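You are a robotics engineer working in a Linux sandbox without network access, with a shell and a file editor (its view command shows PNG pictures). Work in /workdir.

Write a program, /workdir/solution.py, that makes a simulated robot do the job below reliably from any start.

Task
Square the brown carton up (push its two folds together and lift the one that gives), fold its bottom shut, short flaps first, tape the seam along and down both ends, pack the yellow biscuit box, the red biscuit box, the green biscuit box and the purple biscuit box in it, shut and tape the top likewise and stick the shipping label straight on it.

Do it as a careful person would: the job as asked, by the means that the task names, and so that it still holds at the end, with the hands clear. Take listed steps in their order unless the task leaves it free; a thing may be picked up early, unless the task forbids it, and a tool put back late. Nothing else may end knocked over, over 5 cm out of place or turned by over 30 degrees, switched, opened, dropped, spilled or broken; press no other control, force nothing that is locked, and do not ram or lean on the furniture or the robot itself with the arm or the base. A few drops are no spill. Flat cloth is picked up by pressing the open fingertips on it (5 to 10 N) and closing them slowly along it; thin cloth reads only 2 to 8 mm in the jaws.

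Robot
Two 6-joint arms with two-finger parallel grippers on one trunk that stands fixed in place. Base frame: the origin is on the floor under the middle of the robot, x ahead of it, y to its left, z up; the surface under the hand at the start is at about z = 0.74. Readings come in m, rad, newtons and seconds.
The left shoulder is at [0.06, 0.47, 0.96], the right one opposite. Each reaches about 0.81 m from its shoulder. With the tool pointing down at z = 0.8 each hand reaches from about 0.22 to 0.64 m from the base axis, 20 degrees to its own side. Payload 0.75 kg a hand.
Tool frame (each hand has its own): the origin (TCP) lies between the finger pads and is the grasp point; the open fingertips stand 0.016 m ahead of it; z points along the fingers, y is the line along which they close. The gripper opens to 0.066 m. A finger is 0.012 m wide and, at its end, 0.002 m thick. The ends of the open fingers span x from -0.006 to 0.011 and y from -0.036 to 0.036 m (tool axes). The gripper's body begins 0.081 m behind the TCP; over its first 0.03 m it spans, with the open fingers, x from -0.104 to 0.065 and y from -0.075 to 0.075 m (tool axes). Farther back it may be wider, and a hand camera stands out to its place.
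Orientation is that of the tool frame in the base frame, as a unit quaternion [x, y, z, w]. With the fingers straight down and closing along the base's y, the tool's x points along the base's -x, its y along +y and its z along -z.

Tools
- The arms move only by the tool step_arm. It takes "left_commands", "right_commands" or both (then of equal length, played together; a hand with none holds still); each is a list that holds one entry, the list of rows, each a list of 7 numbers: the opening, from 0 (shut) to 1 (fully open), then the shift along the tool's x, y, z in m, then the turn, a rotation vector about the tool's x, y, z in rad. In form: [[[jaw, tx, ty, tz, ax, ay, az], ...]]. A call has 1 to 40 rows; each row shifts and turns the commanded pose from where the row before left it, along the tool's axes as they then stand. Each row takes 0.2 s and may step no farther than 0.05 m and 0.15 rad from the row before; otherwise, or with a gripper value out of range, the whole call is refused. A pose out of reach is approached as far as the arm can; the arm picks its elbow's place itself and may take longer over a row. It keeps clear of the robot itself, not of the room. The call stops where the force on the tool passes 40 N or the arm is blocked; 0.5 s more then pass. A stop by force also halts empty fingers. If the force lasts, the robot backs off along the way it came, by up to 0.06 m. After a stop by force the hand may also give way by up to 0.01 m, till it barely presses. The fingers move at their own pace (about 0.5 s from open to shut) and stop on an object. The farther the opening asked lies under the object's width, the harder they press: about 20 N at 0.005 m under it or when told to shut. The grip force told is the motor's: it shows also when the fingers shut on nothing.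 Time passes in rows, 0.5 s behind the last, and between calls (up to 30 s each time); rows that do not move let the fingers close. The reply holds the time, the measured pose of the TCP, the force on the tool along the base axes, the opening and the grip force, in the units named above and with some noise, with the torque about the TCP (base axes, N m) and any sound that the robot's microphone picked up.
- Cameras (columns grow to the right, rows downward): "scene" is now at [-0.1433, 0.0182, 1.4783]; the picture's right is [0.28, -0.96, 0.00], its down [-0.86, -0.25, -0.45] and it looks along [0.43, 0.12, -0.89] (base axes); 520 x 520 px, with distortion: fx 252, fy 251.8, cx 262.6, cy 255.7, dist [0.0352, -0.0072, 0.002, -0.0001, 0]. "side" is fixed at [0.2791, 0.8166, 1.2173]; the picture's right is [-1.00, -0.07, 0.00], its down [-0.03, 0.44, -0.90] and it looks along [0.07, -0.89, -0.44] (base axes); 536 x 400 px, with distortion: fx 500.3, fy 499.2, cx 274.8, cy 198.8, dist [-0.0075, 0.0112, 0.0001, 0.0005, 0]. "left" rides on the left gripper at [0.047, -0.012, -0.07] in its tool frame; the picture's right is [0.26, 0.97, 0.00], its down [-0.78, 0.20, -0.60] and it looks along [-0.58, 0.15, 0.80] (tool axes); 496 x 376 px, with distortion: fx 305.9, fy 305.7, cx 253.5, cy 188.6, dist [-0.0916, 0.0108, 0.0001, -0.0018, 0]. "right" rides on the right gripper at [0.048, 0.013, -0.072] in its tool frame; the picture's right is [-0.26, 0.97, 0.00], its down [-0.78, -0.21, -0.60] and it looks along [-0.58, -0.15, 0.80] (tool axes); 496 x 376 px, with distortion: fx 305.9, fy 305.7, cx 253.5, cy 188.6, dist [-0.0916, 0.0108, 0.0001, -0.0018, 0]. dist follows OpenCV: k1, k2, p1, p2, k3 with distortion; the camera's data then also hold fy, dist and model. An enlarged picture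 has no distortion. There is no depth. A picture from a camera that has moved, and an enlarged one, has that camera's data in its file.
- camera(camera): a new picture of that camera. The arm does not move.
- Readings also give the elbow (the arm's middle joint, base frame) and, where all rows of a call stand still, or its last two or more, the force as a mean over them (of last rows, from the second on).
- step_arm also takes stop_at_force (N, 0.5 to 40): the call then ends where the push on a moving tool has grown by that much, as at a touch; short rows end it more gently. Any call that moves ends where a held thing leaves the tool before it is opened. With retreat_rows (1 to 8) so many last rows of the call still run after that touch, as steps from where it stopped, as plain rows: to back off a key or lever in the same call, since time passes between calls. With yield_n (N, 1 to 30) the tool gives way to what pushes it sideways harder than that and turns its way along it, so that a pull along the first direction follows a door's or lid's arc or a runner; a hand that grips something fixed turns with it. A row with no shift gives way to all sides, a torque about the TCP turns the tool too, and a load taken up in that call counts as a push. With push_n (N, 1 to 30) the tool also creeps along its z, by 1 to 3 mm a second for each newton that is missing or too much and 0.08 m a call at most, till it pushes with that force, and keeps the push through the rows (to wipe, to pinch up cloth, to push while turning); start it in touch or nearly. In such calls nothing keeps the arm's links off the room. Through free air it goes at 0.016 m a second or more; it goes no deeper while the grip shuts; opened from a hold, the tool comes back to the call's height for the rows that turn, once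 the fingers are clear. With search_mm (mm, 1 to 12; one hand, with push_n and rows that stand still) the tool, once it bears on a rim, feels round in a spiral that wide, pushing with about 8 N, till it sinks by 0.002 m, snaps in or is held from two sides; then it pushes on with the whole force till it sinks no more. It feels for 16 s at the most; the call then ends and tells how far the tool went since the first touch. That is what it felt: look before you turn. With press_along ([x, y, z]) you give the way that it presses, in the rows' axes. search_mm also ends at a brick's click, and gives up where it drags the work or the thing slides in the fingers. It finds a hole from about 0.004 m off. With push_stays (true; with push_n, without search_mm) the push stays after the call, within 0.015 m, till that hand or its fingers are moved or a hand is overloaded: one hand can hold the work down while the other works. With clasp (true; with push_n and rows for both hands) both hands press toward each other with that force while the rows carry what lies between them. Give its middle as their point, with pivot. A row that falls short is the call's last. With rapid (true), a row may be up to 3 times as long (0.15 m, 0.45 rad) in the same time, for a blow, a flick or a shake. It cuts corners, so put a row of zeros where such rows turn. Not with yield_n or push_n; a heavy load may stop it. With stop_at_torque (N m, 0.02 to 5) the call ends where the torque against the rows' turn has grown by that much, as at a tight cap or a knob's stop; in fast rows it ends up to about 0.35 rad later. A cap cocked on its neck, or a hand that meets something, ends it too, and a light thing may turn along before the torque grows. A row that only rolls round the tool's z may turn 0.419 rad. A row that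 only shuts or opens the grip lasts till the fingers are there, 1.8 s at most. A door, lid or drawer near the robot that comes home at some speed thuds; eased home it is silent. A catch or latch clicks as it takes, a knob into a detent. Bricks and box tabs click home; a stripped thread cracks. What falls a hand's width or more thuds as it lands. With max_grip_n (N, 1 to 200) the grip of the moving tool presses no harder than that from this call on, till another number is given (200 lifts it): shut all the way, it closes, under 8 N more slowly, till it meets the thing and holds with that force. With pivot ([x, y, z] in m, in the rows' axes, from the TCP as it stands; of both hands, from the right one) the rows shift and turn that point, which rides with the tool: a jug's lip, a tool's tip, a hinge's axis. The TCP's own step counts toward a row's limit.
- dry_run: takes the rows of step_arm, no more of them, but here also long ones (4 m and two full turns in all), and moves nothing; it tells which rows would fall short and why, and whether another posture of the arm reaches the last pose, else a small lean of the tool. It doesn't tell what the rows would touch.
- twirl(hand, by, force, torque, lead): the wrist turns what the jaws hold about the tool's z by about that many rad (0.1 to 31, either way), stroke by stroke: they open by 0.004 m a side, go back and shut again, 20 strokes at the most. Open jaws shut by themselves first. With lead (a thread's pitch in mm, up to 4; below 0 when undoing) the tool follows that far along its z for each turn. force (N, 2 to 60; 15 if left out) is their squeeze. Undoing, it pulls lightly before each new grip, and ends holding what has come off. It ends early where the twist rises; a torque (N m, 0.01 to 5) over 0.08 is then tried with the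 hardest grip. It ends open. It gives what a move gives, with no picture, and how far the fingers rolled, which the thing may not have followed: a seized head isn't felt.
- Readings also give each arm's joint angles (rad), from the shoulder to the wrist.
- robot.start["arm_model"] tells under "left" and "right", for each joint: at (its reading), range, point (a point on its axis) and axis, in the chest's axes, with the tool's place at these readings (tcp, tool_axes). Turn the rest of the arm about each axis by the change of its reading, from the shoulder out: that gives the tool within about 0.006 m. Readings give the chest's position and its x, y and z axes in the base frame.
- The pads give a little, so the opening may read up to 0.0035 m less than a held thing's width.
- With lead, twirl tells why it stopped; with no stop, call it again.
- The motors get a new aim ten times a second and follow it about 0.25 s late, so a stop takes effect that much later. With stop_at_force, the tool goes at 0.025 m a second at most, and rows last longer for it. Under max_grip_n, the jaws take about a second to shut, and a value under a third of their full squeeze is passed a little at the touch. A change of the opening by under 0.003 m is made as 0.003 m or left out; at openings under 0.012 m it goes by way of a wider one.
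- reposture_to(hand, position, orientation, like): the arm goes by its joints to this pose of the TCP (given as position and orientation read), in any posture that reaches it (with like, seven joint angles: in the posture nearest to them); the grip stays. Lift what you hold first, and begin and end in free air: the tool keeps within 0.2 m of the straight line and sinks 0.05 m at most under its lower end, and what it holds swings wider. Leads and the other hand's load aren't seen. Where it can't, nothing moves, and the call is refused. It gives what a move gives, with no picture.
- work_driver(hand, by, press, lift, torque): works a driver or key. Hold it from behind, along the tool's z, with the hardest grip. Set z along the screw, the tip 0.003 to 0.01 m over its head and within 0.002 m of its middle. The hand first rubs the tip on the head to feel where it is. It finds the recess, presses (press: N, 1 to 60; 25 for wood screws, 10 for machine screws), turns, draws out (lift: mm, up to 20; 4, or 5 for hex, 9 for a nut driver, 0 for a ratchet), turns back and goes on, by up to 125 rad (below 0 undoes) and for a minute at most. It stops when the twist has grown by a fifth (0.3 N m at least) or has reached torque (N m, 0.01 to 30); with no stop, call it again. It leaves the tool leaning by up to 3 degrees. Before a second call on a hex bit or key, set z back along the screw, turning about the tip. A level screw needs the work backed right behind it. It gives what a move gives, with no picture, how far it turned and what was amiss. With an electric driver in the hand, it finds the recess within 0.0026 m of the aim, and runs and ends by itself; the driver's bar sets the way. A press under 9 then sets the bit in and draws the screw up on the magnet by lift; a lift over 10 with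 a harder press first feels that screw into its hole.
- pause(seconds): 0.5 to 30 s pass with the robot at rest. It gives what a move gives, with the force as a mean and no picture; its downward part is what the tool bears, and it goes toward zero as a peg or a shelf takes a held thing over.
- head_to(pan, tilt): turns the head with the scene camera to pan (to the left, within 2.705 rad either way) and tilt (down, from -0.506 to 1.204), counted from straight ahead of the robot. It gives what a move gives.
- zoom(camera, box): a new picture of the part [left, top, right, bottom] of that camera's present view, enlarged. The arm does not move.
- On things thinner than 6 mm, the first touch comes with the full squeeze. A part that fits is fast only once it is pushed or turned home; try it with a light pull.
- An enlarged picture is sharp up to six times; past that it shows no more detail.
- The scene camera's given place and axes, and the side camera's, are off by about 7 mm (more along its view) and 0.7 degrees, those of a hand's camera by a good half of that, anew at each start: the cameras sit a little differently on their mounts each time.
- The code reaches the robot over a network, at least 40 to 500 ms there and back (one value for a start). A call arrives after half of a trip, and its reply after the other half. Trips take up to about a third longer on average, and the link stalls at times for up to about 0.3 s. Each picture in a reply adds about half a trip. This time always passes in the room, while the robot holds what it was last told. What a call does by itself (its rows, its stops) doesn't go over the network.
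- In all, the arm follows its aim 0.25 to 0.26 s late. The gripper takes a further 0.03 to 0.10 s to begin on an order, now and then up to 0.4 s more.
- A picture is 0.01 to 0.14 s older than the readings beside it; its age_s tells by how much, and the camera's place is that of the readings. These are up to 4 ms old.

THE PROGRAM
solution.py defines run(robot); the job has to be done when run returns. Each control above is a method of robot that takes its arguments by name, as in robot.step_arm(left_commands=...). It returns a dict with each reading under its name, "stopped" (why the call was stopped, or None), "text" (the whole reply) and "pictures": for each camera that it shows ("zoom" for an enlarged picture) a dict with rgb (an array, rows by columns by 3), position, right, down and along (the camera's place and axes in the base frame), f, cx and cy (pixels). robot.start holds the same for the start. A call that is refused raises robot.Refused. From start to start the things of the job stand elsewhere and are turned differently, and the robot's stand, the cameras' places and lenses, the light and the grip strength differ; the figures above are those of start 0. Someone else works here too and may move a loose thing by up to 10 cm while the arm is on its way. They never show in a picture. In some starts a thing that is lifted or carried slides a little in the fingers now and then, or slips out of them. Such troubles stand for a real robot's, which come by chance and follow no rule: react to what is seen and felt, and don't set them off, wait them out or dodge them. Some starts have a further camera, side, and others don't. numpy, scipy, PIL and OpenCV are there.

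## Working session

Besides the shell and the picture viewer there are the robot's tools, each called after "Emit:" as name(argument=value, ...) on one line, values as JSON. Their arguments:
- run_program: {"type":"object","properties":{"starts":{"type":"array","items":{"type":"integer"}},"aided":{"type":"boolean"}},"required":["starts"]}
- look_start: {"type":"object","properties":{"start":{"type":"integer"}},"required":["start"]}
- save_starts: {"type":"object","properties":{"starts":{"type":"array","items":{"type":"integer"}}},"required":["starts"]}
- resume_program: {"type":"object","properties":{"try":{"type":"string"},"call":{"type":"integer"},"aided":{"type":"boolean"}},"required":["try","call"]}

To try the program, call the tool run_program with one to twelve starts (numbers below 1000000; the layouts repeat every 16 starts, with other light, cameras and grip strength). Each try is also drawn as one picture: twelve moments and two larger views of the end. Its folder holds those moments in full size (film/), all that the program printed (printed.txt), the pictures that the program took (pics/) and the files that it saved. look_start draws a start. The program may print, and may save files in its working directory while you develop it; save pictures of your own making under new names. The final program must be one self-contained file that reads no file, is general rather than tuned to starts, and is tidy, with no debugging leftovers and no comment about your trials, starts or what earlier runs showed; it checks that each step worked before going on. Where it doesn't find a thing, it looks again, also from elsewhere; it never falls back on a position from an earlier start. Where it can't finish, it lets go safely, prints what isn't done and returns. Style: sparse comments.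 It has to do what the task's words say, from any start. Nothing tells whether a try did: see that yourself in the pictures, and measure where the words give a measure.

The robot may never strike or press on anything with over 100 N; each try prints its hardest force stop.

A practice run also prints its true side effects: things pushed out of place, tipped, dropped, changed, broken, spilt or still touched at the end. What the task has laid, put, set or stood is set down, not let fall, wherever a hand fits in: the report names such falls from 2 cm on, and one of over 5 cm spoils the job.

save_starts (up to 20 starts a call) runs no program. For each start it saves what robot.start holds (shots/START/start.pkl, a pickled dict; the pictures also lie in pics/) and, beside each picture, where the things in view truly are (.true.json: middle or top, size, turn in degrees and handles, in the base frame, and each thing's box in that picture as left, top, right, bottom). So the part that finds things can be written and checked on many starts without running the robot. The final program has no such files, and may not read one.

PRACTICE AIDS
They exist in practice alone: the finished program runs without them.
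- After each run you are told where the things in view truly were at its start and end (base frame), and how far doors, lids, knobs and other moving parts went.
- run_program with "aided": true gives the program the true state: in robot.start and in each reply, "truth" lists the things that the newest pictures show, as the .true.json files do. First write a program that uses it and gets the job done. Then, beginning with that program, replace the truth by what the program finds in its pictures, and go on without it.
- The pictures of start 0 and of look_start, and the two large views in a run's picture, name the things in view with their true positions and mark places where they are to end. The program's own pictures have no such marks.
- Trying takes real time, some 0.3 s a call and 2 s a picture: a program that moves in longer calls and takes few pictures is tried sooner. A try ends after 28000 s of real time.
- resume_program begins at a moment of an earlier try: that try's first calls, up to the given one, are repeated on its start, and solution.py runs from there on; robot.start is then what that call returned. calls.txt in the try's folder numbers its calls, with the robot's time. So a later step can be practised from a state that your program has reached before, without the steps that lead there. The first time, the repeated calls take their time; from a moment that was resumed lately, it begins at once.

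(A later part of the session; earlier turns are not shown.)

```bash
cd /workdir && cat src/core.py
```

```text
import copy
import math
from contextlib import suppress
from functools import cache, cached_property
from itertools import islice, product
from math import acos, atan2, degrees, hypot, pi

import cv2
import numpy as np
from scipy.optimize import least_squares
from scipy.spatial.transform import Rotation as Rot

TABLE = 0.74
TIP = 0.016
HANDS = ("left", "right")
OTHER = {"left": "right", "right": "left"}
X, Y, Z = np.eye(3)
IDENTITY = np.eye(4)
# The carton: half its inner length and width, the height of its walls and of its flaps.
LONG, WIDE, WALL, FLAP = 0.1, 0.067, 0.091, 0.068
BISCUITS = ("yellow", "red", "green", "purple")
BOX = np.array([0.08, 0.05, 0.033])
ROLLER = np.array([0.2345, -0.0335, 0])


class Failed(Exception):
    pass


def unit(v):
    v = np.asarray(v, float)
    return v / np.linalg.norm(v)


def turn(axis, deg):
    return rotation(np.radians(deg) * axis)


def rotation(vector):
    return cv2.Rodrigues(np.array(vector, float))[0]


def wrap(deg, period=360.0):
    return (deg + period / 2) % period - period / 2


def steps(first, last, step):
    return np.arange(first, last + step / 2, step)


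def ranked(cost, *options):
    return sorted(product(*options), key=lambda choice: cost(*choice))


def frame(R=None, p=(0, 0, 0)):
    T = IDENTITY.copy()
    if R is not None:
        T[:3, :3] = R
    T[:3, 3] = p
    return T


def inv(T):
    return frame(T[:3, :3].T, -T[:3, :3].T @ T[:3, 3])


def at(T, p):
    return np.asarray(p, float) @ T[:3, :3].T + T[:3, 3]


def shifted(T, d):
    return frame(T[:3, :3], T[:3, 3] + d)


def sin(deg):
    return math.sin(math.radians(deg))


def cos(deg):
    return math.cos(math.radians(deg))


def flat(x, y, z, yaw):
    return frame(turn(Z, yaw), [x, y, z])


def yaw_of(T):
    return np.degrees(np.arctan2(T[1, 0], T[0, 0]))


def place_of(T):
    return [*T[:2, 3], yaw_of(T)]


def rotvec(R):
    return cv2.Rodrigues(np.ascontiguousarray(R))[0].ravel()


def aim(z, y):
    """Tool axes with the fingers along z, closing along y."""
    z = unit(z)
    y = unit(np.asarray(y, float) - z * (z @ y))
    return np.column_stack([np.cross(y, z), y, z])


def tip_at(p, R, side=0.0):
    """Tool pose that puts the fingertips at p."""
    return frame(R, np.asarray(p, float) - R @ [0, side, TIP])


def blend(A, B, s):
    R = A[:3, :3] @ rotation(s * rotvec(A[:3, :3].T @ B[:3, :3]))
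    return frame(R, A[:3, 3] + s * (B[:3, 3] - A[:3, 3]))


DOWN = aim(-Z, Y)
PARK = {"left": frame(DOWN, [0.27, 0.5, 1.06]), "right": frame(DOWN, [0.27, -0.52, 1.06])}
SHOULDER = {"left": np.array([0.06, 0.47, 0.96]), "right": np.array([0.06, -0.47, 0.96])}
UPPER, FORE, WRIST, CROOK = np.hypot(0.3, 0.06), 0.3, 0.1997, np.arctan2(0.06, 0.3)
STIFFNESS = np.array([85, 250, 220, 65, 130, 10])
LIMITS = np.array([[-3.054, 3.054], [-1.815, 1.221], [0.035, 3.106], [-3.054, 3.054], [-1.832, 2.199], [-3.054, 3.054]])
# How each arm truly differs from what its readings assume: at its base, in its joints' zeros and at its tool.
FAULTLESS = np.eye(4), np.zeros(6), np.eye(4)
FAULTS = dict.fromkeys(HANDS, FAULTLESS)


def postures(hand, T):
    """The sets of six joint angles that give a tool pose, limits aside."""
    s = 1.0 if hand == "right" else -1.0
    base, zero, tool = FAULTS[hand]
    T = inv(base) @ T @ inv(tool)
    x, y, z = (T[:3, 3] - WRIST * T[:3, 2] - SHOULDER[hand]).tolist()
    head, r, d = atan2(y, x), hypot(x, y), hypot(x, y, z)
    if not abs(UPPER - FORE) < d < UPPER + FORE:
        return []
    lean = atan2(r, z) - acos((UPPER ** 2 + d * d - FORE ** 2) / (2 * UPPER * d))
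    down, out = UPPER * cos(degrees(lean)) - z, r - UPPER * sin(degrees(lean))
    axes = np.array([[-down * x, -down * y, -out * r], [-y * FORE, x * FORE, 0], [out * x, out * y, -down * r]]) / (r * FORE)
    M = (axes @ T[:3, :3]).tolist()
    bend, a, b = acos(max(-1, min(1, M[2][2]))), atan2(M[1][2], M[0][2]), atan2(M[2][1], -M[2][0])
    arm = s * head, lean - CROOK, atan2(down, out) + pi / 2 - lean + CROOK
    return list(wrap(np.array([(*arm, s * a, bend, s * b), (*arm, s * (a + pi), -bend, s * (b + pi))]) - zero, 2 * pi))


def joints_for(hand, T, near):
    """The posture for T that follows on from near, or None."""
    options = [near + wrap(q - near, 2 * np.pi) for q in postures(hand, T)]
    return min(options, key=lambda q: np.abs(q - near)[3:].sum(), default=None)


def pose_for(hand, q, faults=None):
    s = 1.0 if hand == "right" else -1.0
    base, zero, tool = faults or FAULTS[hand]
    head, lean, elbow, roll, pitch, spin = np.degrees(q + zero) * [s, 1, 1, s, 1, s]
    upper = turn(Z, head) @ turn(Y, lean)
    fore = upper @ turn(Y, elbow)
    R = fore @ turn(Z, roll) @ turn(Y, pitch) @ turn(Z, spin)
    return base @ frame(R, SHOULDER[hand] + upper @ [0.06, 0, 0.3] + FORE * fore[:, 2] + WRIST * R[:, 2]) @ tool


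def yielding(hand, q, force):
    """How far the joints' aim has to lead for the fingertips to push with this force."""
    tips = [at(pose_for(hand, q + d), [0, 0, TIP]) for d in np.vstack([np.zeros(6), 1e-4 * np.eye(6)])]
    return (np.array(tips[1:]) - tips[0]) @ force / (1e-4 * STIFFNESS)


def slack(q):
    return -1.0 if q is None else min((q - LIMITS[:, 0]).min(), (LIMITS[:, 1] - q).min())


def between(A, B, step=0.02, swing=0.1):
    n = max(np.linalg.norm(B[:3, 3] - A[:3, 3]) / step, np.linalg.norm(rotvec(A[:3, :3].T @ B[:3, :3])) / swing)
    n = max(1, int(np.ceil(n - 1e-6)))
    return [blend(A, B, (k + 1) / n) for k in range(n)]


def margin(hand, path, q):
    """How far a path stays from the joint limits and a straight wrist, and its last posture."""
    worst = 1.0
    for A, B in zip(path[:1] + path, path):
        for T in between(A, B, 0.03, 0.15):
            last, q = q, joints_for(hand, T, q)
            if q is None or worst < 0:
                return -1.0, last
            worst = min(worst, slack(q), abs(q[4]) - 0.12, 0.6 - np.abs(q - last).max())
    return worst, q


def best_posture(hand, path):
    """The posture to begin a path in, and the margin that it keeps."""
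    rated = [(margin(hand, path, q)[0], q) for q in postures(hand, path[0])]
    return max(rated, key=lambda r: min(r[0], 0.25) - 0.02 * abs(r[1][3]), default=(-1.0, None))


class Arm:
    """One arm's aim, and the lead that its command needs to overcome joint friction."""

    def __init__(self, hand):
        self.hand, self.jaw = hand, 1.0
        self.band = np.array([[-6, -18, -4, -6, -5, -6], [6, 6, 12, 6, 4, 6]]) * 1e-3

    def rebase(self, pose, q, told=None):
        self.goal, self.cmd = pose, told
        self.q, self.lead, self.push = q, np.zeros(6), np.zeros(3)

    def command(self, T, q=None, push=None):
        q = joints_for(self.hand, T, self.q) if q is None else q
        self.lead = np.clip(self.lead + 6 * (q - self.q), *self.band)
        self.push = self.push if push is None else push
        lead = self.lead + (yielding(self.hand, q, self.push) if self.push.any() else 0)
        last, self.goal, self.q, self.cmd = self.cmd, T, q, pose_for(self.hand, q + lead, FAULTLESS)
        D = inv(last) @ self.cmd
        over = max(np.linalg.norm(D[:3, 3]) / 0.0495, np.linalg.norm(rotvec(D[:3, :3])) / 0.1485)
        if over > 1:
            self.cmd = blend(last, self.cmd, 1 / over)
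            D = inv(last) @ self.cmd
        return [float(v) for v in (self.jaw, *D[:3, 3], *rotvec(D[:3, :3]))]

    def learn(self, measured, retry):
        miss = wrap(self.q - joints_for(self.hand, measured, self.q), 2 * np.pi)
        for j, e in enumerate(np.clip(miss, -0.02, 0.02)):
            for side in (0, 1):
                if abs(self.lead[j] - self.band[side, j]) < 5e-4:
                    self.band[side, j] += e * (0.9 if retry else 0.4)
                    self.band[1 - side, j] += 0.25 * e
                    break
            if self.band[1, j] - self.band[0, j] < 0.004:
                self.band[:, j] = self.band[:, j].mean() + np.array([-0.002, 0.002])
            if retry and abs(e) > (0.0012 if j < 3 else 0.003):
                self.lead[j] = self.band[int(e > 0), j]


class Rig:
    """The two arms, commanded by poses in the base frame."""

    floor = -0.6

    def __init__(self, robot):
        self.robot = robot
        self.reply = robot.start
        self.room, self.in_the_way = {"deck": DECK}, set()
        self.load = {h: [] for h in HANDS}
        self.arms = {h: Arm(h) for h in HANDS}
        FAULTS.update(dict.fromkeys(HANDS, FAULTLESS))
        self.rebase(*HANDS)

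    def told(self, hand):
        return frame(Rot.from_quat(self.reply[hand + "_orientation"]).as_matrix(), self.reply[hand + "_position"])

    def pose(self, hand):
        q = self.joints(hand)
        return self.told(hand) @ inv(pose_for(hand, q, FAULTLESS)) @ pose_for(hand, q)

    def tip(self, hand):
        return at(self.pose(hand), [0, 0, TIP])

    def goal(self, hand):
        return self.arms[hand].goal

    def lag(self, hand):
        return at(self.goal(hand), [0, 0, TIP]) - self.tip(hand)

    def heard(self, sound):
        return any(line.startswith("heard") and sound in line for line in self.reply["text"].split("\n"))

    def pause(self, seconds):
        self.reply = self.robot.pause(seconds=seconds)

    def joints(self, hand):
        return np.delete(np.array(self.reply[hand + "_joint angles"]), 2)

    def force(self, hand):
        return np.array(self.reply[hand + "_ft_force"])

    def opening(self, hand):
        return self.reply[hand + "_opening"]

    def check_grip(self, hand, what, least, most):
        if not least <= self.opening(hand) <= most:
            raise Failed(f"the {what} is not in the {hand} hand")

    def move(self, left=None, right=None, speed=0.2, spin=0.65, jaw=None, push=None, rest=0, **options):
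        """Play both hands through their poses together; jaw and push map a hand to its new opening and force."""
        paths = {h: list(np.reshape(p, (-1, 4, 4))) for h, p in zip(HANDS, (left, right)) if p is not None}
        for h, width in (jaw or {}).items():
            self.arms[h].jaw = width
        for h in [*(jaw or {}), *(push or {})]:
            paths.setdefault(h, [self.goal(h)])
        steps = {h: [self.goal(h)] for h in paths}
        for i in range(max(map(len, paths.values()))):
            ends = {h: (steps[h][-1], p[min(i, len(p) - 1)]) for h, p in paths.items()}
            n = max(max(np.linalg.norm(B[:3, 3] - A[:3, 3]) / min(0.2 * speed, 0.042),
                        np.linalg.norm(rotvec(A[:3, :3].T @ B[:3, :3])) / min(0.2 * spin, 0.135))
                    for A, B in ends.values())
            n = max(1, int(np.ceil(n - 1e-6)))
            for h, (A, B) in ends.items():
                steps[h] += [blend(A, B, (k + 1) / n) for k in range(n)]
        pushes = {h: (self.arms[h].push, np.array((push or {}).get(h, self.arms[h].push), float)) for h in steps}
        rise = max(int(np.linalg.norm(b - a) / 4) + 1 for a, b in pushes.values())
        steps = {h: s[1:] + s[-1:] * (rise + 1 - len(s)) for h, s in steps.items()}
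        pushes = {h: list(np.linspace(a, b, len(steps[h]) + 1)[1:]) + [b] * rest for h, (a, b) in pushes.items()}
        self.play({h: s + s[-1:] * rest for h, s in steps.items()}, pushes, **options)

    def play(self, steps, pushes, **options):
        for h, s in steps.items():
            q = self.arms[h].q
            for T in s:
                q = joints_for(h, T, q)
                if slack(q) < 0:
                    raise Failed(f"the {h} hand cannot reach {np.round(T[:3, 3], 2)}")
        for first in range(0, len(next(iter(steps.values()))), 40):
            rows = {h + "_commands": [[self.arms[h].command(T, push=f) for T, f in list(zip(s, pushes[h]))[first:first + 40]]]
                    for h, s in steps.items()}
            self.reply = self.robot.step_arm(**rows, **options)
            why = self.halted(steps)
            if why or max(np.linalg.norm(self.lag(h)) for h in steps) > 0.075:
                self.rebase(*(HANDS if self.reply["stopped"] else steps))
                raise Failed(why or "a hand was held back")

    def go(self, hand, path=None, **options):
        for name in ("jaw", "push"):
            if name in options:
                options[name] = {hand: options[name]}
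        self.move(**{hand: path}, **options)

    def enter(self, hand, path):
        """Through free air to the first pose of a path, in a posture that can follow all of it."""
        path = list(np.reshape(path, (-1, 4, 4)))
        arm = self.arms[hand]
        rated = [(margin(hand, path, q)[0], q) for q in postures(hand, path[0])]
        rated = sorted((r for r in rated if r[0] > 0), key=lambda r: 0.03 * np.abs(r[1] - arm.q).max() - min(r[0], 0.15))
        if not rated:
            raise Failed(f"the {hand} hand cannot follow its way from {np.round(path[0][:3, 3], 2)}")
        self.travel(hand, rated[0][1])

    def travel(self, hand, end):
        arm = self.arms[hand]
        shape = np.vstack([hand_points(frame(), max(arm.jaw, self.opening(hand) / 0.066)), *(b.points() for b in self.load[hand])])
        for _ in range(3):
            way = free_way(hand, arm.q, end, shape, [*self.room.values(), *self.blocks(OTHER[hand])])
            for first in range(0, len(way), 40):
                rows = [arm.command(pose_for(hand, q), q) for q in way[first:first + 40]]
                self.reply = self.robot.step_arm(**{hand + "_commands": [rows]})
                if self.halted([hand]) or np.abs(self.joints(hand) - arm.q).max() > 0.4:
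                    break
            else:
                return
            self.rebase(*(HANDS if self.reply["stopped"] else [hand]))
        raise Failed(f"the {hand} arm did not get to {np.round(pose_for(hand, end)[:3, 3], 2)}")

    def parked(self, hand):
        return np.allclose(self.goal(hand), PARK[hand], atol=0.05)

    def park(self, *hands):
        for hand in hands or HANDS:
            if not self.parked(hand):
                self.enter(hand, PARK[hand])

    def fits(self, block):
        """Announce where the carton is about to be."""
        self.room["carton"] = block

    def blocks(self, hand):
        """The room that a hand takes up, with its forearm and its load."""
        arm = self.arms[hand]
        return [*carried(arm.goal, HAND + self.load[hand]), forearm(hand, arm.q)]

    def halted(self, hands):
        """Why the last call did not end as planned, or None."""
        short = [h for h in hands if f"{h} hand out of reach" in self.reply["text"]]
        return self.reply["stopped"] or (f"the {short[0]} hand fell short" if short else None)

    def rebase(self, *hands):
        """Make the measured poses the commanded ones, here as on the robot."""
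        for h in hands:
            self.arms[h].rebase(self.pose(h), self.joints(h), self.told(h))

    def settle(self, *hands, within=0.0012, tries=3):
        """In free air, trim the command until the hands stand where they were aimed."""
        for n in range(tries + 1):
            off = [h for h in hands if np.linalg.norm(self.lag(h)) > within]
            if not off or n == tries:
                break
            for h in off:
                self.arms[h].learn(self.pose(h), retry=True)
            self.move(**{h: self.goal(h) for h in off}, rest=1)

    def place(self, left=None, right=None, within=0.0012, **options):
        self.move(left, right, rest=1, **options)
        self.settle(*[h for h, p in zip(HANDS, (left, right)) if p is not None], within=within)
```

```bash
cd /workdir && cat src/sight.py
```

```text
LABEL_TOP, GUN_HEIGHT = TABLE + 0.075, TABLE + 0.029
LABEL = (0.09, 0.06, 0.0004)
ROLL = np.array([0.1295, 0.0273, 0])
PINCH = np.array([0.002, 0, 0.011])
GUN_PIECES = ("gun handle", "gun roll", "gun nose")
OPEN, SHUT = (0, 0, 0, 0), (90, 90, 90, 90)
PLATE = [Block(frame(None, [-0.0317, 0, 0.828]), [0.4176, 1.206, 0.01], "dark"),
         Block(frame(None, [-0.2064, 0, 0.836]), [0.0848, 0.0848, 0.006], "white", True)]
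STANDS = [Block(frame(None, [-0.01, y, 0.88]), [0.2, 0.2, 0.09]) for y in (-0.52, 0.52)] + [Block(frame(None, [-0.2, 0, 1]), [0.04, 0.04, 0.33])]
FINGERTIPS = [b for s in (1, -1) for b in (
    Block(frame(None, [0.004, s * 0.0338, TIP - 0.002]), [0.01, 0.0015, 0.004], "dark"),
    part(frame(aim([0.337, -s * 0.087, 1], Y), [-0.001, s * 0.033, TIP]), [0.002, s * 0.0005, -0.016], [0.004, 0.001, 0.028], "dark"),
    part(frame(aim([-0.243, -s * 0.36, 1], Y), [0.009, s * 0.0345, TIP]), [-0.002, -s * 0.0005, -0.016], [0.004, 0.001, 0.028], "dark"))]


def lying_frame(F, angle):
    """The carton's middle when it lies on a long wall whose middle is F."""
    return F @ frame(np.column_stack([Y, Z, X]), [0, -WIDE * cos(angle), 0.003 + WIDE * sin(angle)])


def lying_parts(x, y, yaw, angle, bottom=OPEN):
    """The lying carton; its bottom, once shut, faces away from the robot."""
    return carton_parts(lying_frame(flat(x, y, TABLE, yaw), angle), angle, OPEN, bottom)


def standing_parts(C, angle=90, flaps=OPEN):
    """The carton under C, the middle of its upper creases; flaps go far, right, near, left."""
    below = OPEN if C[2, 3] > TABLE + WALL + FLAP / 2 else SHUT
    return carton_parts(C @ frame(turn(Z, 90), [0, 0, -WALL / 2]), angle, below, flaps)


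def gun_parts(G):
    return [part(G, [0.001, 0, 0], [0.12, 0.022, 0.026], "red"), part(G, ROLL, [0.1075, 0.1075, 0.0487], "tape", True),
            part(G, ROLL, [0.072, 0.072, 0.051], "red", True), part(G, ROLLER, [0.024, 0.024, 0.05], "dark", True),
            part(G, [0.145, -0.012, -0.0275], [0.2, 0.07, 0.003])]


def gun_blocks(G):
    return [part(G, [0.01, 0, 0], [0.14, 0.024, 0.03]), part(G, ROLL, [0.108, 0.108, 0.058], drum=True), part(G, [0.19, -0.015, 0], [0.114, 0.062, 0.058])]


def feeder_parts(x, y, yaw):
    L = flat(x, y, LABEL_TOP, yaw)
    return [Block(L, LABEL, "white"), part(L, [0.038, 0, -0.038], [0.118, 0.118, 0.074], "dark")]


def board_parts(x, y, yaw):
    return [part(flat(x, y, TABLE, yaw) @ frame(turn(Y, 17)), [0.002, 0, 0.154], [0.004, 0.412, 0.308], "white")]


def table_grey(rgb):
    c = rgb.reshape(-1, 3) + 1.0
    return np.median(c[(np.abs(np.log(c / c[:, 1:2])).max(1) < 0.22) & (c[:, 1] > 70)], 0)


def plane(z):
    return np.stack(np.meshgrid(np.arange(0.1, 0.8, 0.004), np.arange(-0.6, 0.6, 0.004), z, indexing="ij"), -1)[:, :, 0]


class Sight:
    """Finds things by laying models of them on the pictures, and keeps the rig's room up to date."""

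    def __init__(self, rig):
        self.rig, self.robot = rig, rig.robot
        self.fix, self.grey, self.mount, self.seen, self.last = np.eye(4), {}, {}, {}, {}
        self.rated = {h: inv(rig.told(h)) @ View(self.robot.start["pictures"][h]).T for h in HANDS}

    def zoom(self, P, size):
        """The scene camera's enlarged view of everything within size of P."""
        whole = View(self.whole, self.fix)
        half = min(size * whole.K[0, 0] / at(inv(whole.T), P)[2], len(whole.rgb) / 2)
        corner = np.clip(whole.project(P) - half, 0, len(whole.rgb) - 2 * half)
        box = [int(v) for v in (*corner, *corner + int(2 * half))]
        return View(self.robot.zoom(camera="scene", box=box)["pictures"]["zoom"], self.fix, self.grey["scene"])

    def overview(self):
        return self.zoom([0.42, -0.03, TABLE], 0.5)

    def screens(self, *but):
        """What may hide a thing: the robot and the other things."""
        arms = [b for h in HANDS for b in carried(self.rig.pose(h), HAND) + [forearm(h, self.rig.joints(h))]]
        return [DECK, PLATE[0], *arms, *(b for name, parts in self.seen.items() if name not in but for b in parts)]

    def align_head(self):
        """Correct the scene camera's place by the robot's own base plate."""
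        self.robot.head_to(pan=0.0, tilt=1.0)
        self.whole = self.robot.camera(camera="scene")["pictures"]["scene"]
        whole = View(self.whole)
        self.grey["scene"] = table_grey(128 * whole.sample(whole.project(plane(TABLE)[35:125, 75:225])))
        views = [self.zoom(P, 0.22) for P in ([0.1, 0.45, 0.833], [0.1, -0.45, 0.833], [-0.22, 0.13, 0.833], [-0.22, -0.13, 0.833])]
        x, share = fit(views + [self.overview(), View(self.whole, grey=self.grey["scene"])], lambda *p: carried(motion(whole.eye, *p), PLATE), [0] * 6, [0.007] * 3 + [0.7] * 3, STANDS)
        if share > 0.5:
            self.fix = inv(whole.T) @ inv(motion(whole.eye, *x)) @ whole.T

    def unhidden(self, view, P, *but):
        """Which of the points no known thing hides."""
        screens = [Block(b.T, 2 * b.half + 0.008, drum=b.drum) for b in self.screens(*but)]
        depth = view.cast(screens, view.project(P).reshape(-1, 2))[1].reshape(P.shape[:-1])
        return depth > at(inv(view.T), P)[..., 2]

    def spots(self, name, view, colours, z, size, yaws=(0,), count=3):
        """Where a patch of these colours and this size may lie at height z, as x, y and yaw, likeliest first."""
        P = plane(z)
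        rgb = view.sample(view.project(P))
        like = cv2.morphologyEx(np.max([likeness(rgb, c) for c in colours], 0), cv2.MORPH_CLOSE, np.ones((3, 3)))
        like = (like - 0.4) * self.unhidden(view, P, name)
        around = np.stack(np.meshgrid(*[np.arange(-55, 56) * 0.004] * 2, indexing="ij"), -1)
        outside = [(np.abs(around @ turn(Z, yaw)[:2, :2]) - np.divide(size, 2)).max(2) for yaw in yaws]
        score = np.array([cv2.filter2D(like, -1, (d < 0) * 2.0 - (d < 0.016)) for d in outside])
        found = []
        for _ in range(count):
            k, i, j = np.unravel_index(score.argmax(), score.shape)
            found.append((*P[i, j, :2], yaws[k]))
            score[:, np.linalg.norm(P - P[i, j], axis=2) < 0.05] = -np.inf
        return found

    def find(self, name, model, guess, doubt, size, elsewhere, least=0.45):
        """The parameters of a thing's model: near guess, else near the guesses that elsewhere makes of other views."""
        def middle(x):
            return np.mean([b.T[:3, 3] for b in model(*x)], 0)

        def search(view, guesses):
            return max((fit([view], model, x, doubt, screens) for x in guesses), key=lambda r: r[1])

        def sightings():
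            if known:
                yield search(self.zoom(middle(guess), size), known)
            view = self.overview()
            x, _ = search(view, elsewhere(view))
            yield search(self.zoom(middle(x), size), [x])
            for view in self.peer(middle(guess) if known else np.array([0.42, 0, TABLE])):
                yield search(view, known + elsewhere(view))

        screens, known = self.screens(name), [] if guess is None else [guess]
        for x, share in sightings():
            self.note(name, x, share)
            if share >= least:
                self.seen[name], self.last[name] = model(*x), x
                return x
        raise Failed(f"the {name} was not found")

    def peer(self, P):
        """Views of P through the cameras of the idle hands."""
        for hand in sorted(self.mount, key=lambda h: np.linalg.norm(P - SHOULDER[h])):
            if self.rig.parked(hand) and not self.rig.load[hand]:
                for q in self.lookouts(hand, P, 1, 0.75):
                    shot = self.shoot(hand, q)
                    self.rig.park(hand)
                    yield self.hand_view(hand, shot)

    def confirm(self, name):
        """Fail if a thing is plainly no longer where it was seen."""
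        parts, screens = self.seen[name], self.screens(name)
        middle = np.mean([b.T[:3, 3] for b in parts], 0)
        view = self.zoom(middle, 0.11 if name in BISCUITS else 0.22)
        x, share = fit([view], lambda x, y, yaw: carried(motion(middle, x, y, 0, 0, 0, yaw), parts), [0] * 3, [0.005, 0.005, 3], screens)
        colours = view.outline(parts, screens)[4]
        self.note("confirm " + name, x, share, (colours[:, 0] != colours[:, 1]).sum())
        if (colours[:, 0] != colours[:, 1]).sum() > 25 and (share < 0.3 or np.hypot(*x[:2]) > 0.006):
            raise Failed(f"the {name} has been moved")

    def note(self, *what):
        pass

    def carton(self, model, guess, doubt, z, elsewhere=None):
        def around(_):
            return [[guess[0] + dx, guess[1] + dy, guess[2] + yaw, *guess[3:]]
                    for dx in np.linspace(-0.08, 0.08, 5) for dy in np.linspace(-0.08, 0.08, 5) for yaw in (-12, 0, 12)]

        x = self.find("carton", model, guess, doubt, 0.22, elsewhere or around)
        T = flat(*x[:2], z, x[2])
        P = at(inv(T), np.vstack([b.points() for b in self.seen["carton"]]))
        self.rig.room["carton"] = part(T, (P.min(0) + P.max(0)) / 2, np.ptp(P, axis=0))
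        return T, x[3:]

    def flat_carton(self, F=None):
        def elsewhere(view):
            return [(x - WIDE * sin(yaw), y + WIDE * cos(yaw), yaw)
                    for x, y, yaw in self.spots("carton", view, ["card"], TABLE + 0.008, (0.227, 0.334), range(-60, 61, 4), 2)]

        return self.carton(lambda x, y, yaw: lying_parts(x, y, yaw, 2), None if F is None else place_of(F), (0.008, 0.008, 3), TABLE, elsewhere)[0]

    def lying(self, F, angle, bottom=OPEN, doubt=10):
        """The lying carton: the middle of its lower wall, and the angle of its end walls."""
        F, (angle,) = self.carton(lambda *p: lying_parts(*p, bottom), [*place_of(F), angle], (0.012, 0.012, 4, doubt), TABLE)
        return F, angle

    def standing(self, C, flaps, doubt=8):
        """The standing carton: the middle of its upper creases, and how far its upper flaps are folded."""
        C, x = self.carton(lambda x, y, yaw, angle, *flaps: standing_parts(flat(x, y, C[2, 3], yaw), angle, flaps),
                           [*place_of(C), 90, *flaps], [0.012, 0.012, 4, 2] + [doubt] * 4, C[2, 3])
        return C, x[1:]

    def biscuit(self, name):
        """A biscuit box on the table as a block, whichever face it rests on."""
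        def model(x, y, yaw, face):
            size = BOX[[[0, 1, 2], [0, 2, 1], [1, 2, 0]][round(face)]]
            return [Block(flat(x, y, TABLE + size[2] / 2, yaw), size, name)]

        def elsewhere(view):
            places = self.spots(name, view, [name], TABLE + 0.02, (0.085, 0.055), range(0, 180, 15), 2)
            return [(x, y, yaw + more, face) for x, y, yaw in places for more in (0, -30, 30, 90) for face in range(3)]

        self.find(name, model, self.last.get(name), (0.008, 0.008, 12, 0.001), 0.11, elsewhere, 0.56)
        self.rig.room[name] = self.seen[name][0]
        return self.seen[name][0]

    def gun(self):
        def lying(x, y, yaw):
            return flat(x, y, GUN_HEIGHT, yaw) @ frame(None, -ROLL)

        def elsewhere(view):
            places = self.spots("gun", view, ["tape", "red"], GUN_HEIGHT + 0.01, (0.1, 0.1), count=2)
            return [(x, y, yaw) for x, y, _ in places for yaw in range(-60, 61, 20)]

        G = lying(*self.find("gun", lambda *p: gun_parts(lying(*p)), self.last.get("gun"), (0.01, 0.01, 8), 0.2, elsewhere))
        self.rig.room.update(zip(GUN_PIECES, gun_blocks(G)))
        return G

    def held_gun(self, grip):
        """The tool's pose in the frame of the gun that it holds, starting from the last such pose."""
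        tool = self.rig.pose("right")

        def gun(swing, pry, twist, x, y, z):
            return tool @ motion(PINCH, 0, 0, 0, 0, swing, 0) @ motion(PINCH, 0, 0, 0, pry, 0, twist) @ inv(grip) @ frame(None, [x, y, z])

        view = self.zoom(at(tool @ inv(grip), [0.11, 0, 0]), 0.2)
        screens = [b for b in self.screens("gun") if not np.allclose(b.T, tool @ HAND[0].T)]
        x, share = fit([view], lambda *p: gun_parts(gun(*p)), [0] * 6, [8, 3, 3, 0.005, 0.0015, 0.0015], screens)
        self.note("held", x, share)
        return inv(gun(*x)) @ tool if share > 0.3 else grip

    def label(self):
        def elsewhere(view):
            return self.spots("feeder", view, ["white"], LABEL_TOP, LABEL[:2], range(-45, 46, 5), 4)

        self.find("feeder", feeder_parts, self.last.get("feeder"), (0.006, 0.006, 5), 0.12, elsewhere)
        self.rig.room.update(zip(("label", "feeder"), self.seen["feeder"]))
        return self.rig.room["label"].T

    def loose_label(self, L, doubt):
        """The label's middle near L, keeping its height and slope."""
        def shift(*p):
            return motion(L[:3, 3], *p[:2], 0, 0, 0, p[2]) @ L

        return shift(*self.find("label", lambda *p: [Block(shift(*p), LABEL, "white")], [0, 0, 0], doubt, 0.11, lambda _: [[0, 0, 0]], 0.35))

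    def surroundings(self):
        """Enter the instruction board and the things of other jobs in the room."""
        def elsewhere(_):
            return [(x, y, 0) for x in (0.61, 0.67) for y in np.linspace(-0.25, 0.15, 5)]

        self.find("board", board_parts, None, (0.02, 0.03, 3), 0.3, elsewhere, 0.3)
        self.rig.room["board"] = part(self.seen["board"][0].T, [0.01, 0, 0], [0.024, 0.42, 0.31])
        view, P = self.overview(), plane(TABLE)
        coloured = (np.ptp(view.sample(view.project(P)), axis=2) > 0.2) & self.unhidden(view, P)
        other = cv2.erode(coloured.astype(np.uint8), np.ones((3, 3))) > 0
        edge = P[other & (P[..., 1] > 0.1) & (P[..., 0] < 0.55), 1].min(initial=0.6) - 0.006
        self.rig.room["low things"] = Block(flat(0.38, edge + 0.3, TABLE + 0.015, 0), [0.4, 0.6, 0.03])
        self.rig.room["tall things"] = Block(flat(0.5, edge + 0.5, TABLE + 0.07, 0), [0.6, 0.6, 0.14])

    def shoot(self, hand, q):
        self.rig.travel(hand, q)
        self.rig.go(hand, self.rig.goal(hand), rest=2)
        return self.rig.joints(hand), self.robot.camera(camera=hand)["pictures"][hand]

    def hand_view(self, hand, shot, faults=None):
        q, pic = shot
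        fix = inv(pose_for(hand, q, FAULTLESS) @ self.rated[hand]) @ pose_for(hand, q, faults) @ self.mount[hand]
        return View(pic, fix, self.grey[hand])

    def lookouts(self, hand, target, count=12, steep=0.4):
        """Varied postures in free air from which the hand's camera sees target."""
        rng, ray, found = np.random.default_rng(1), self.rated[hand][:3, :3] @ unit([0, -0.25, 1]), []
        for R in Rot.random(20000, rng).as_matrix():
            if (R @ ray)[2] < -steep and (R[2, 0] < -0.5 or len(found) % 2):
                T = frame(R, target - R @ (rng.uniform(0.24, 0.36) * ray + self.rated[hand][:3, 3]))
                P = hand_points(T, 1)
                found += [q for q in postures(hand, T) if slack(q) > 0.2 and abs(q[4]) > 0.3 and abs(q[3]) < 1.9 and P[:, 2].min() > LABEL_TOP + 0.03
                          and gap(np.vstack([P, forearm(hand, q).points()]), self.rig.room.values()) > 0.04][:1]
                if len(found) == count:
                    break
        while found:
            yield found.pop(int(np.argmin([np.abs(q - self.rig.arms[hand].q).max() for q in found])))

    def align_hand(self, hand, shots, things, middle):
        """Work out the arm's true geometry from its camera's pictures of its fingertips and of known things."""
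        self.grey[hand] = table_grey(np.array([pic["rgb"][::4, ::4] for _, pic in shots]))
        fingers = View(dict(shots[0][1], rgb=np.median([pic["rgb"] for _, pic in shots], 0)), grey=self.grey[hand])
        tool = fingers.T @ inv(self.rated[hand])
        shift, _ = max((fit([fingers], lambda *p: carried(tool @ frame(None, p), FINGERTIPS), depth * self.rated[hand][:3, 2], [0.004] * 3)
                        for depth in (-0.016, -0.008, 0, 0.008, 0.016)), key=lambda r: r[1])
        doubt = np.r_[[0.003] * 3, [0.45] * 3, np.radians([1, 1, 1, 2, 2, 2]), [0.002] * 3, [0.3] * 3]

        def geometry(p):
            p = p * doubt
            return (motion(SHOULDER[hand], *p[:6]), p[6:12], frame(None, p[12:15])), motion(TIP * Z, *-shift, *p[15:]) @ self.rated[hand]

        def misfit(p):
            faults, mount = geometry(p)
            errors = [tool @ pose_for(hand, q, faults) @ mount @ inv(camera) for q, tool, camera in sightings]
            return np.r_[np.ravel([((at(E, middle) - middle) / 0.0012, rotvec(E[:3, :3]) / 0.005) for E in errors]), p]

        p = np.zeros(len(doubt))
        for spread in (1.0, 0.4):
            faults, self.mount[hand] = geometry(p)
            sightings = []
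            for q, pic in shots:
                view = self.hand_view(hand, (q, pic), faults)
                T = view.T @ inv(self.mount[hand])
                screens = [DECK] + [part(T, [0.003, s * 0.045, -0.025], [0.03, 0.024, 0.08]) for s in (1, -1)]
                x, share = fit([view], lambda *m: carried(inv(motion(T[:3, 3], *m)), things), [0] * 6, spread * np.repeat([0.008, 2.5], 3), screens)
                if share > 0.6:
                    sightings.append((q, T @ inv(pose_for(hand, q, faults)), motion(T[:3, 3], *x) @ view.T))
            result = least_squares(misfit, p, loss="soft_l1", f_scale=2)
            p = result.x
            self.note(hand, len(sightings), np.std(result.fun[:-len(p)]), 1000 * shift, p)
        FAULTS[hand], self.mount[hand] = geometry(p)
        return len(sightings) >= 5


class Foresight(Sight):
    """Sees what is expected."""

    def __init__(self, rig, sight):
        self.rig, self.seen, self.last = rig, dict(sight.seen), copy.deepcopy(sight.last)

    def find(self, name, model, guess, *how):
        self.seen[name] = model(*guess)
        return np.array(guess)

    def held_gun(self, grip):
        return grip

    def confirm(self, name):
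        pass
```

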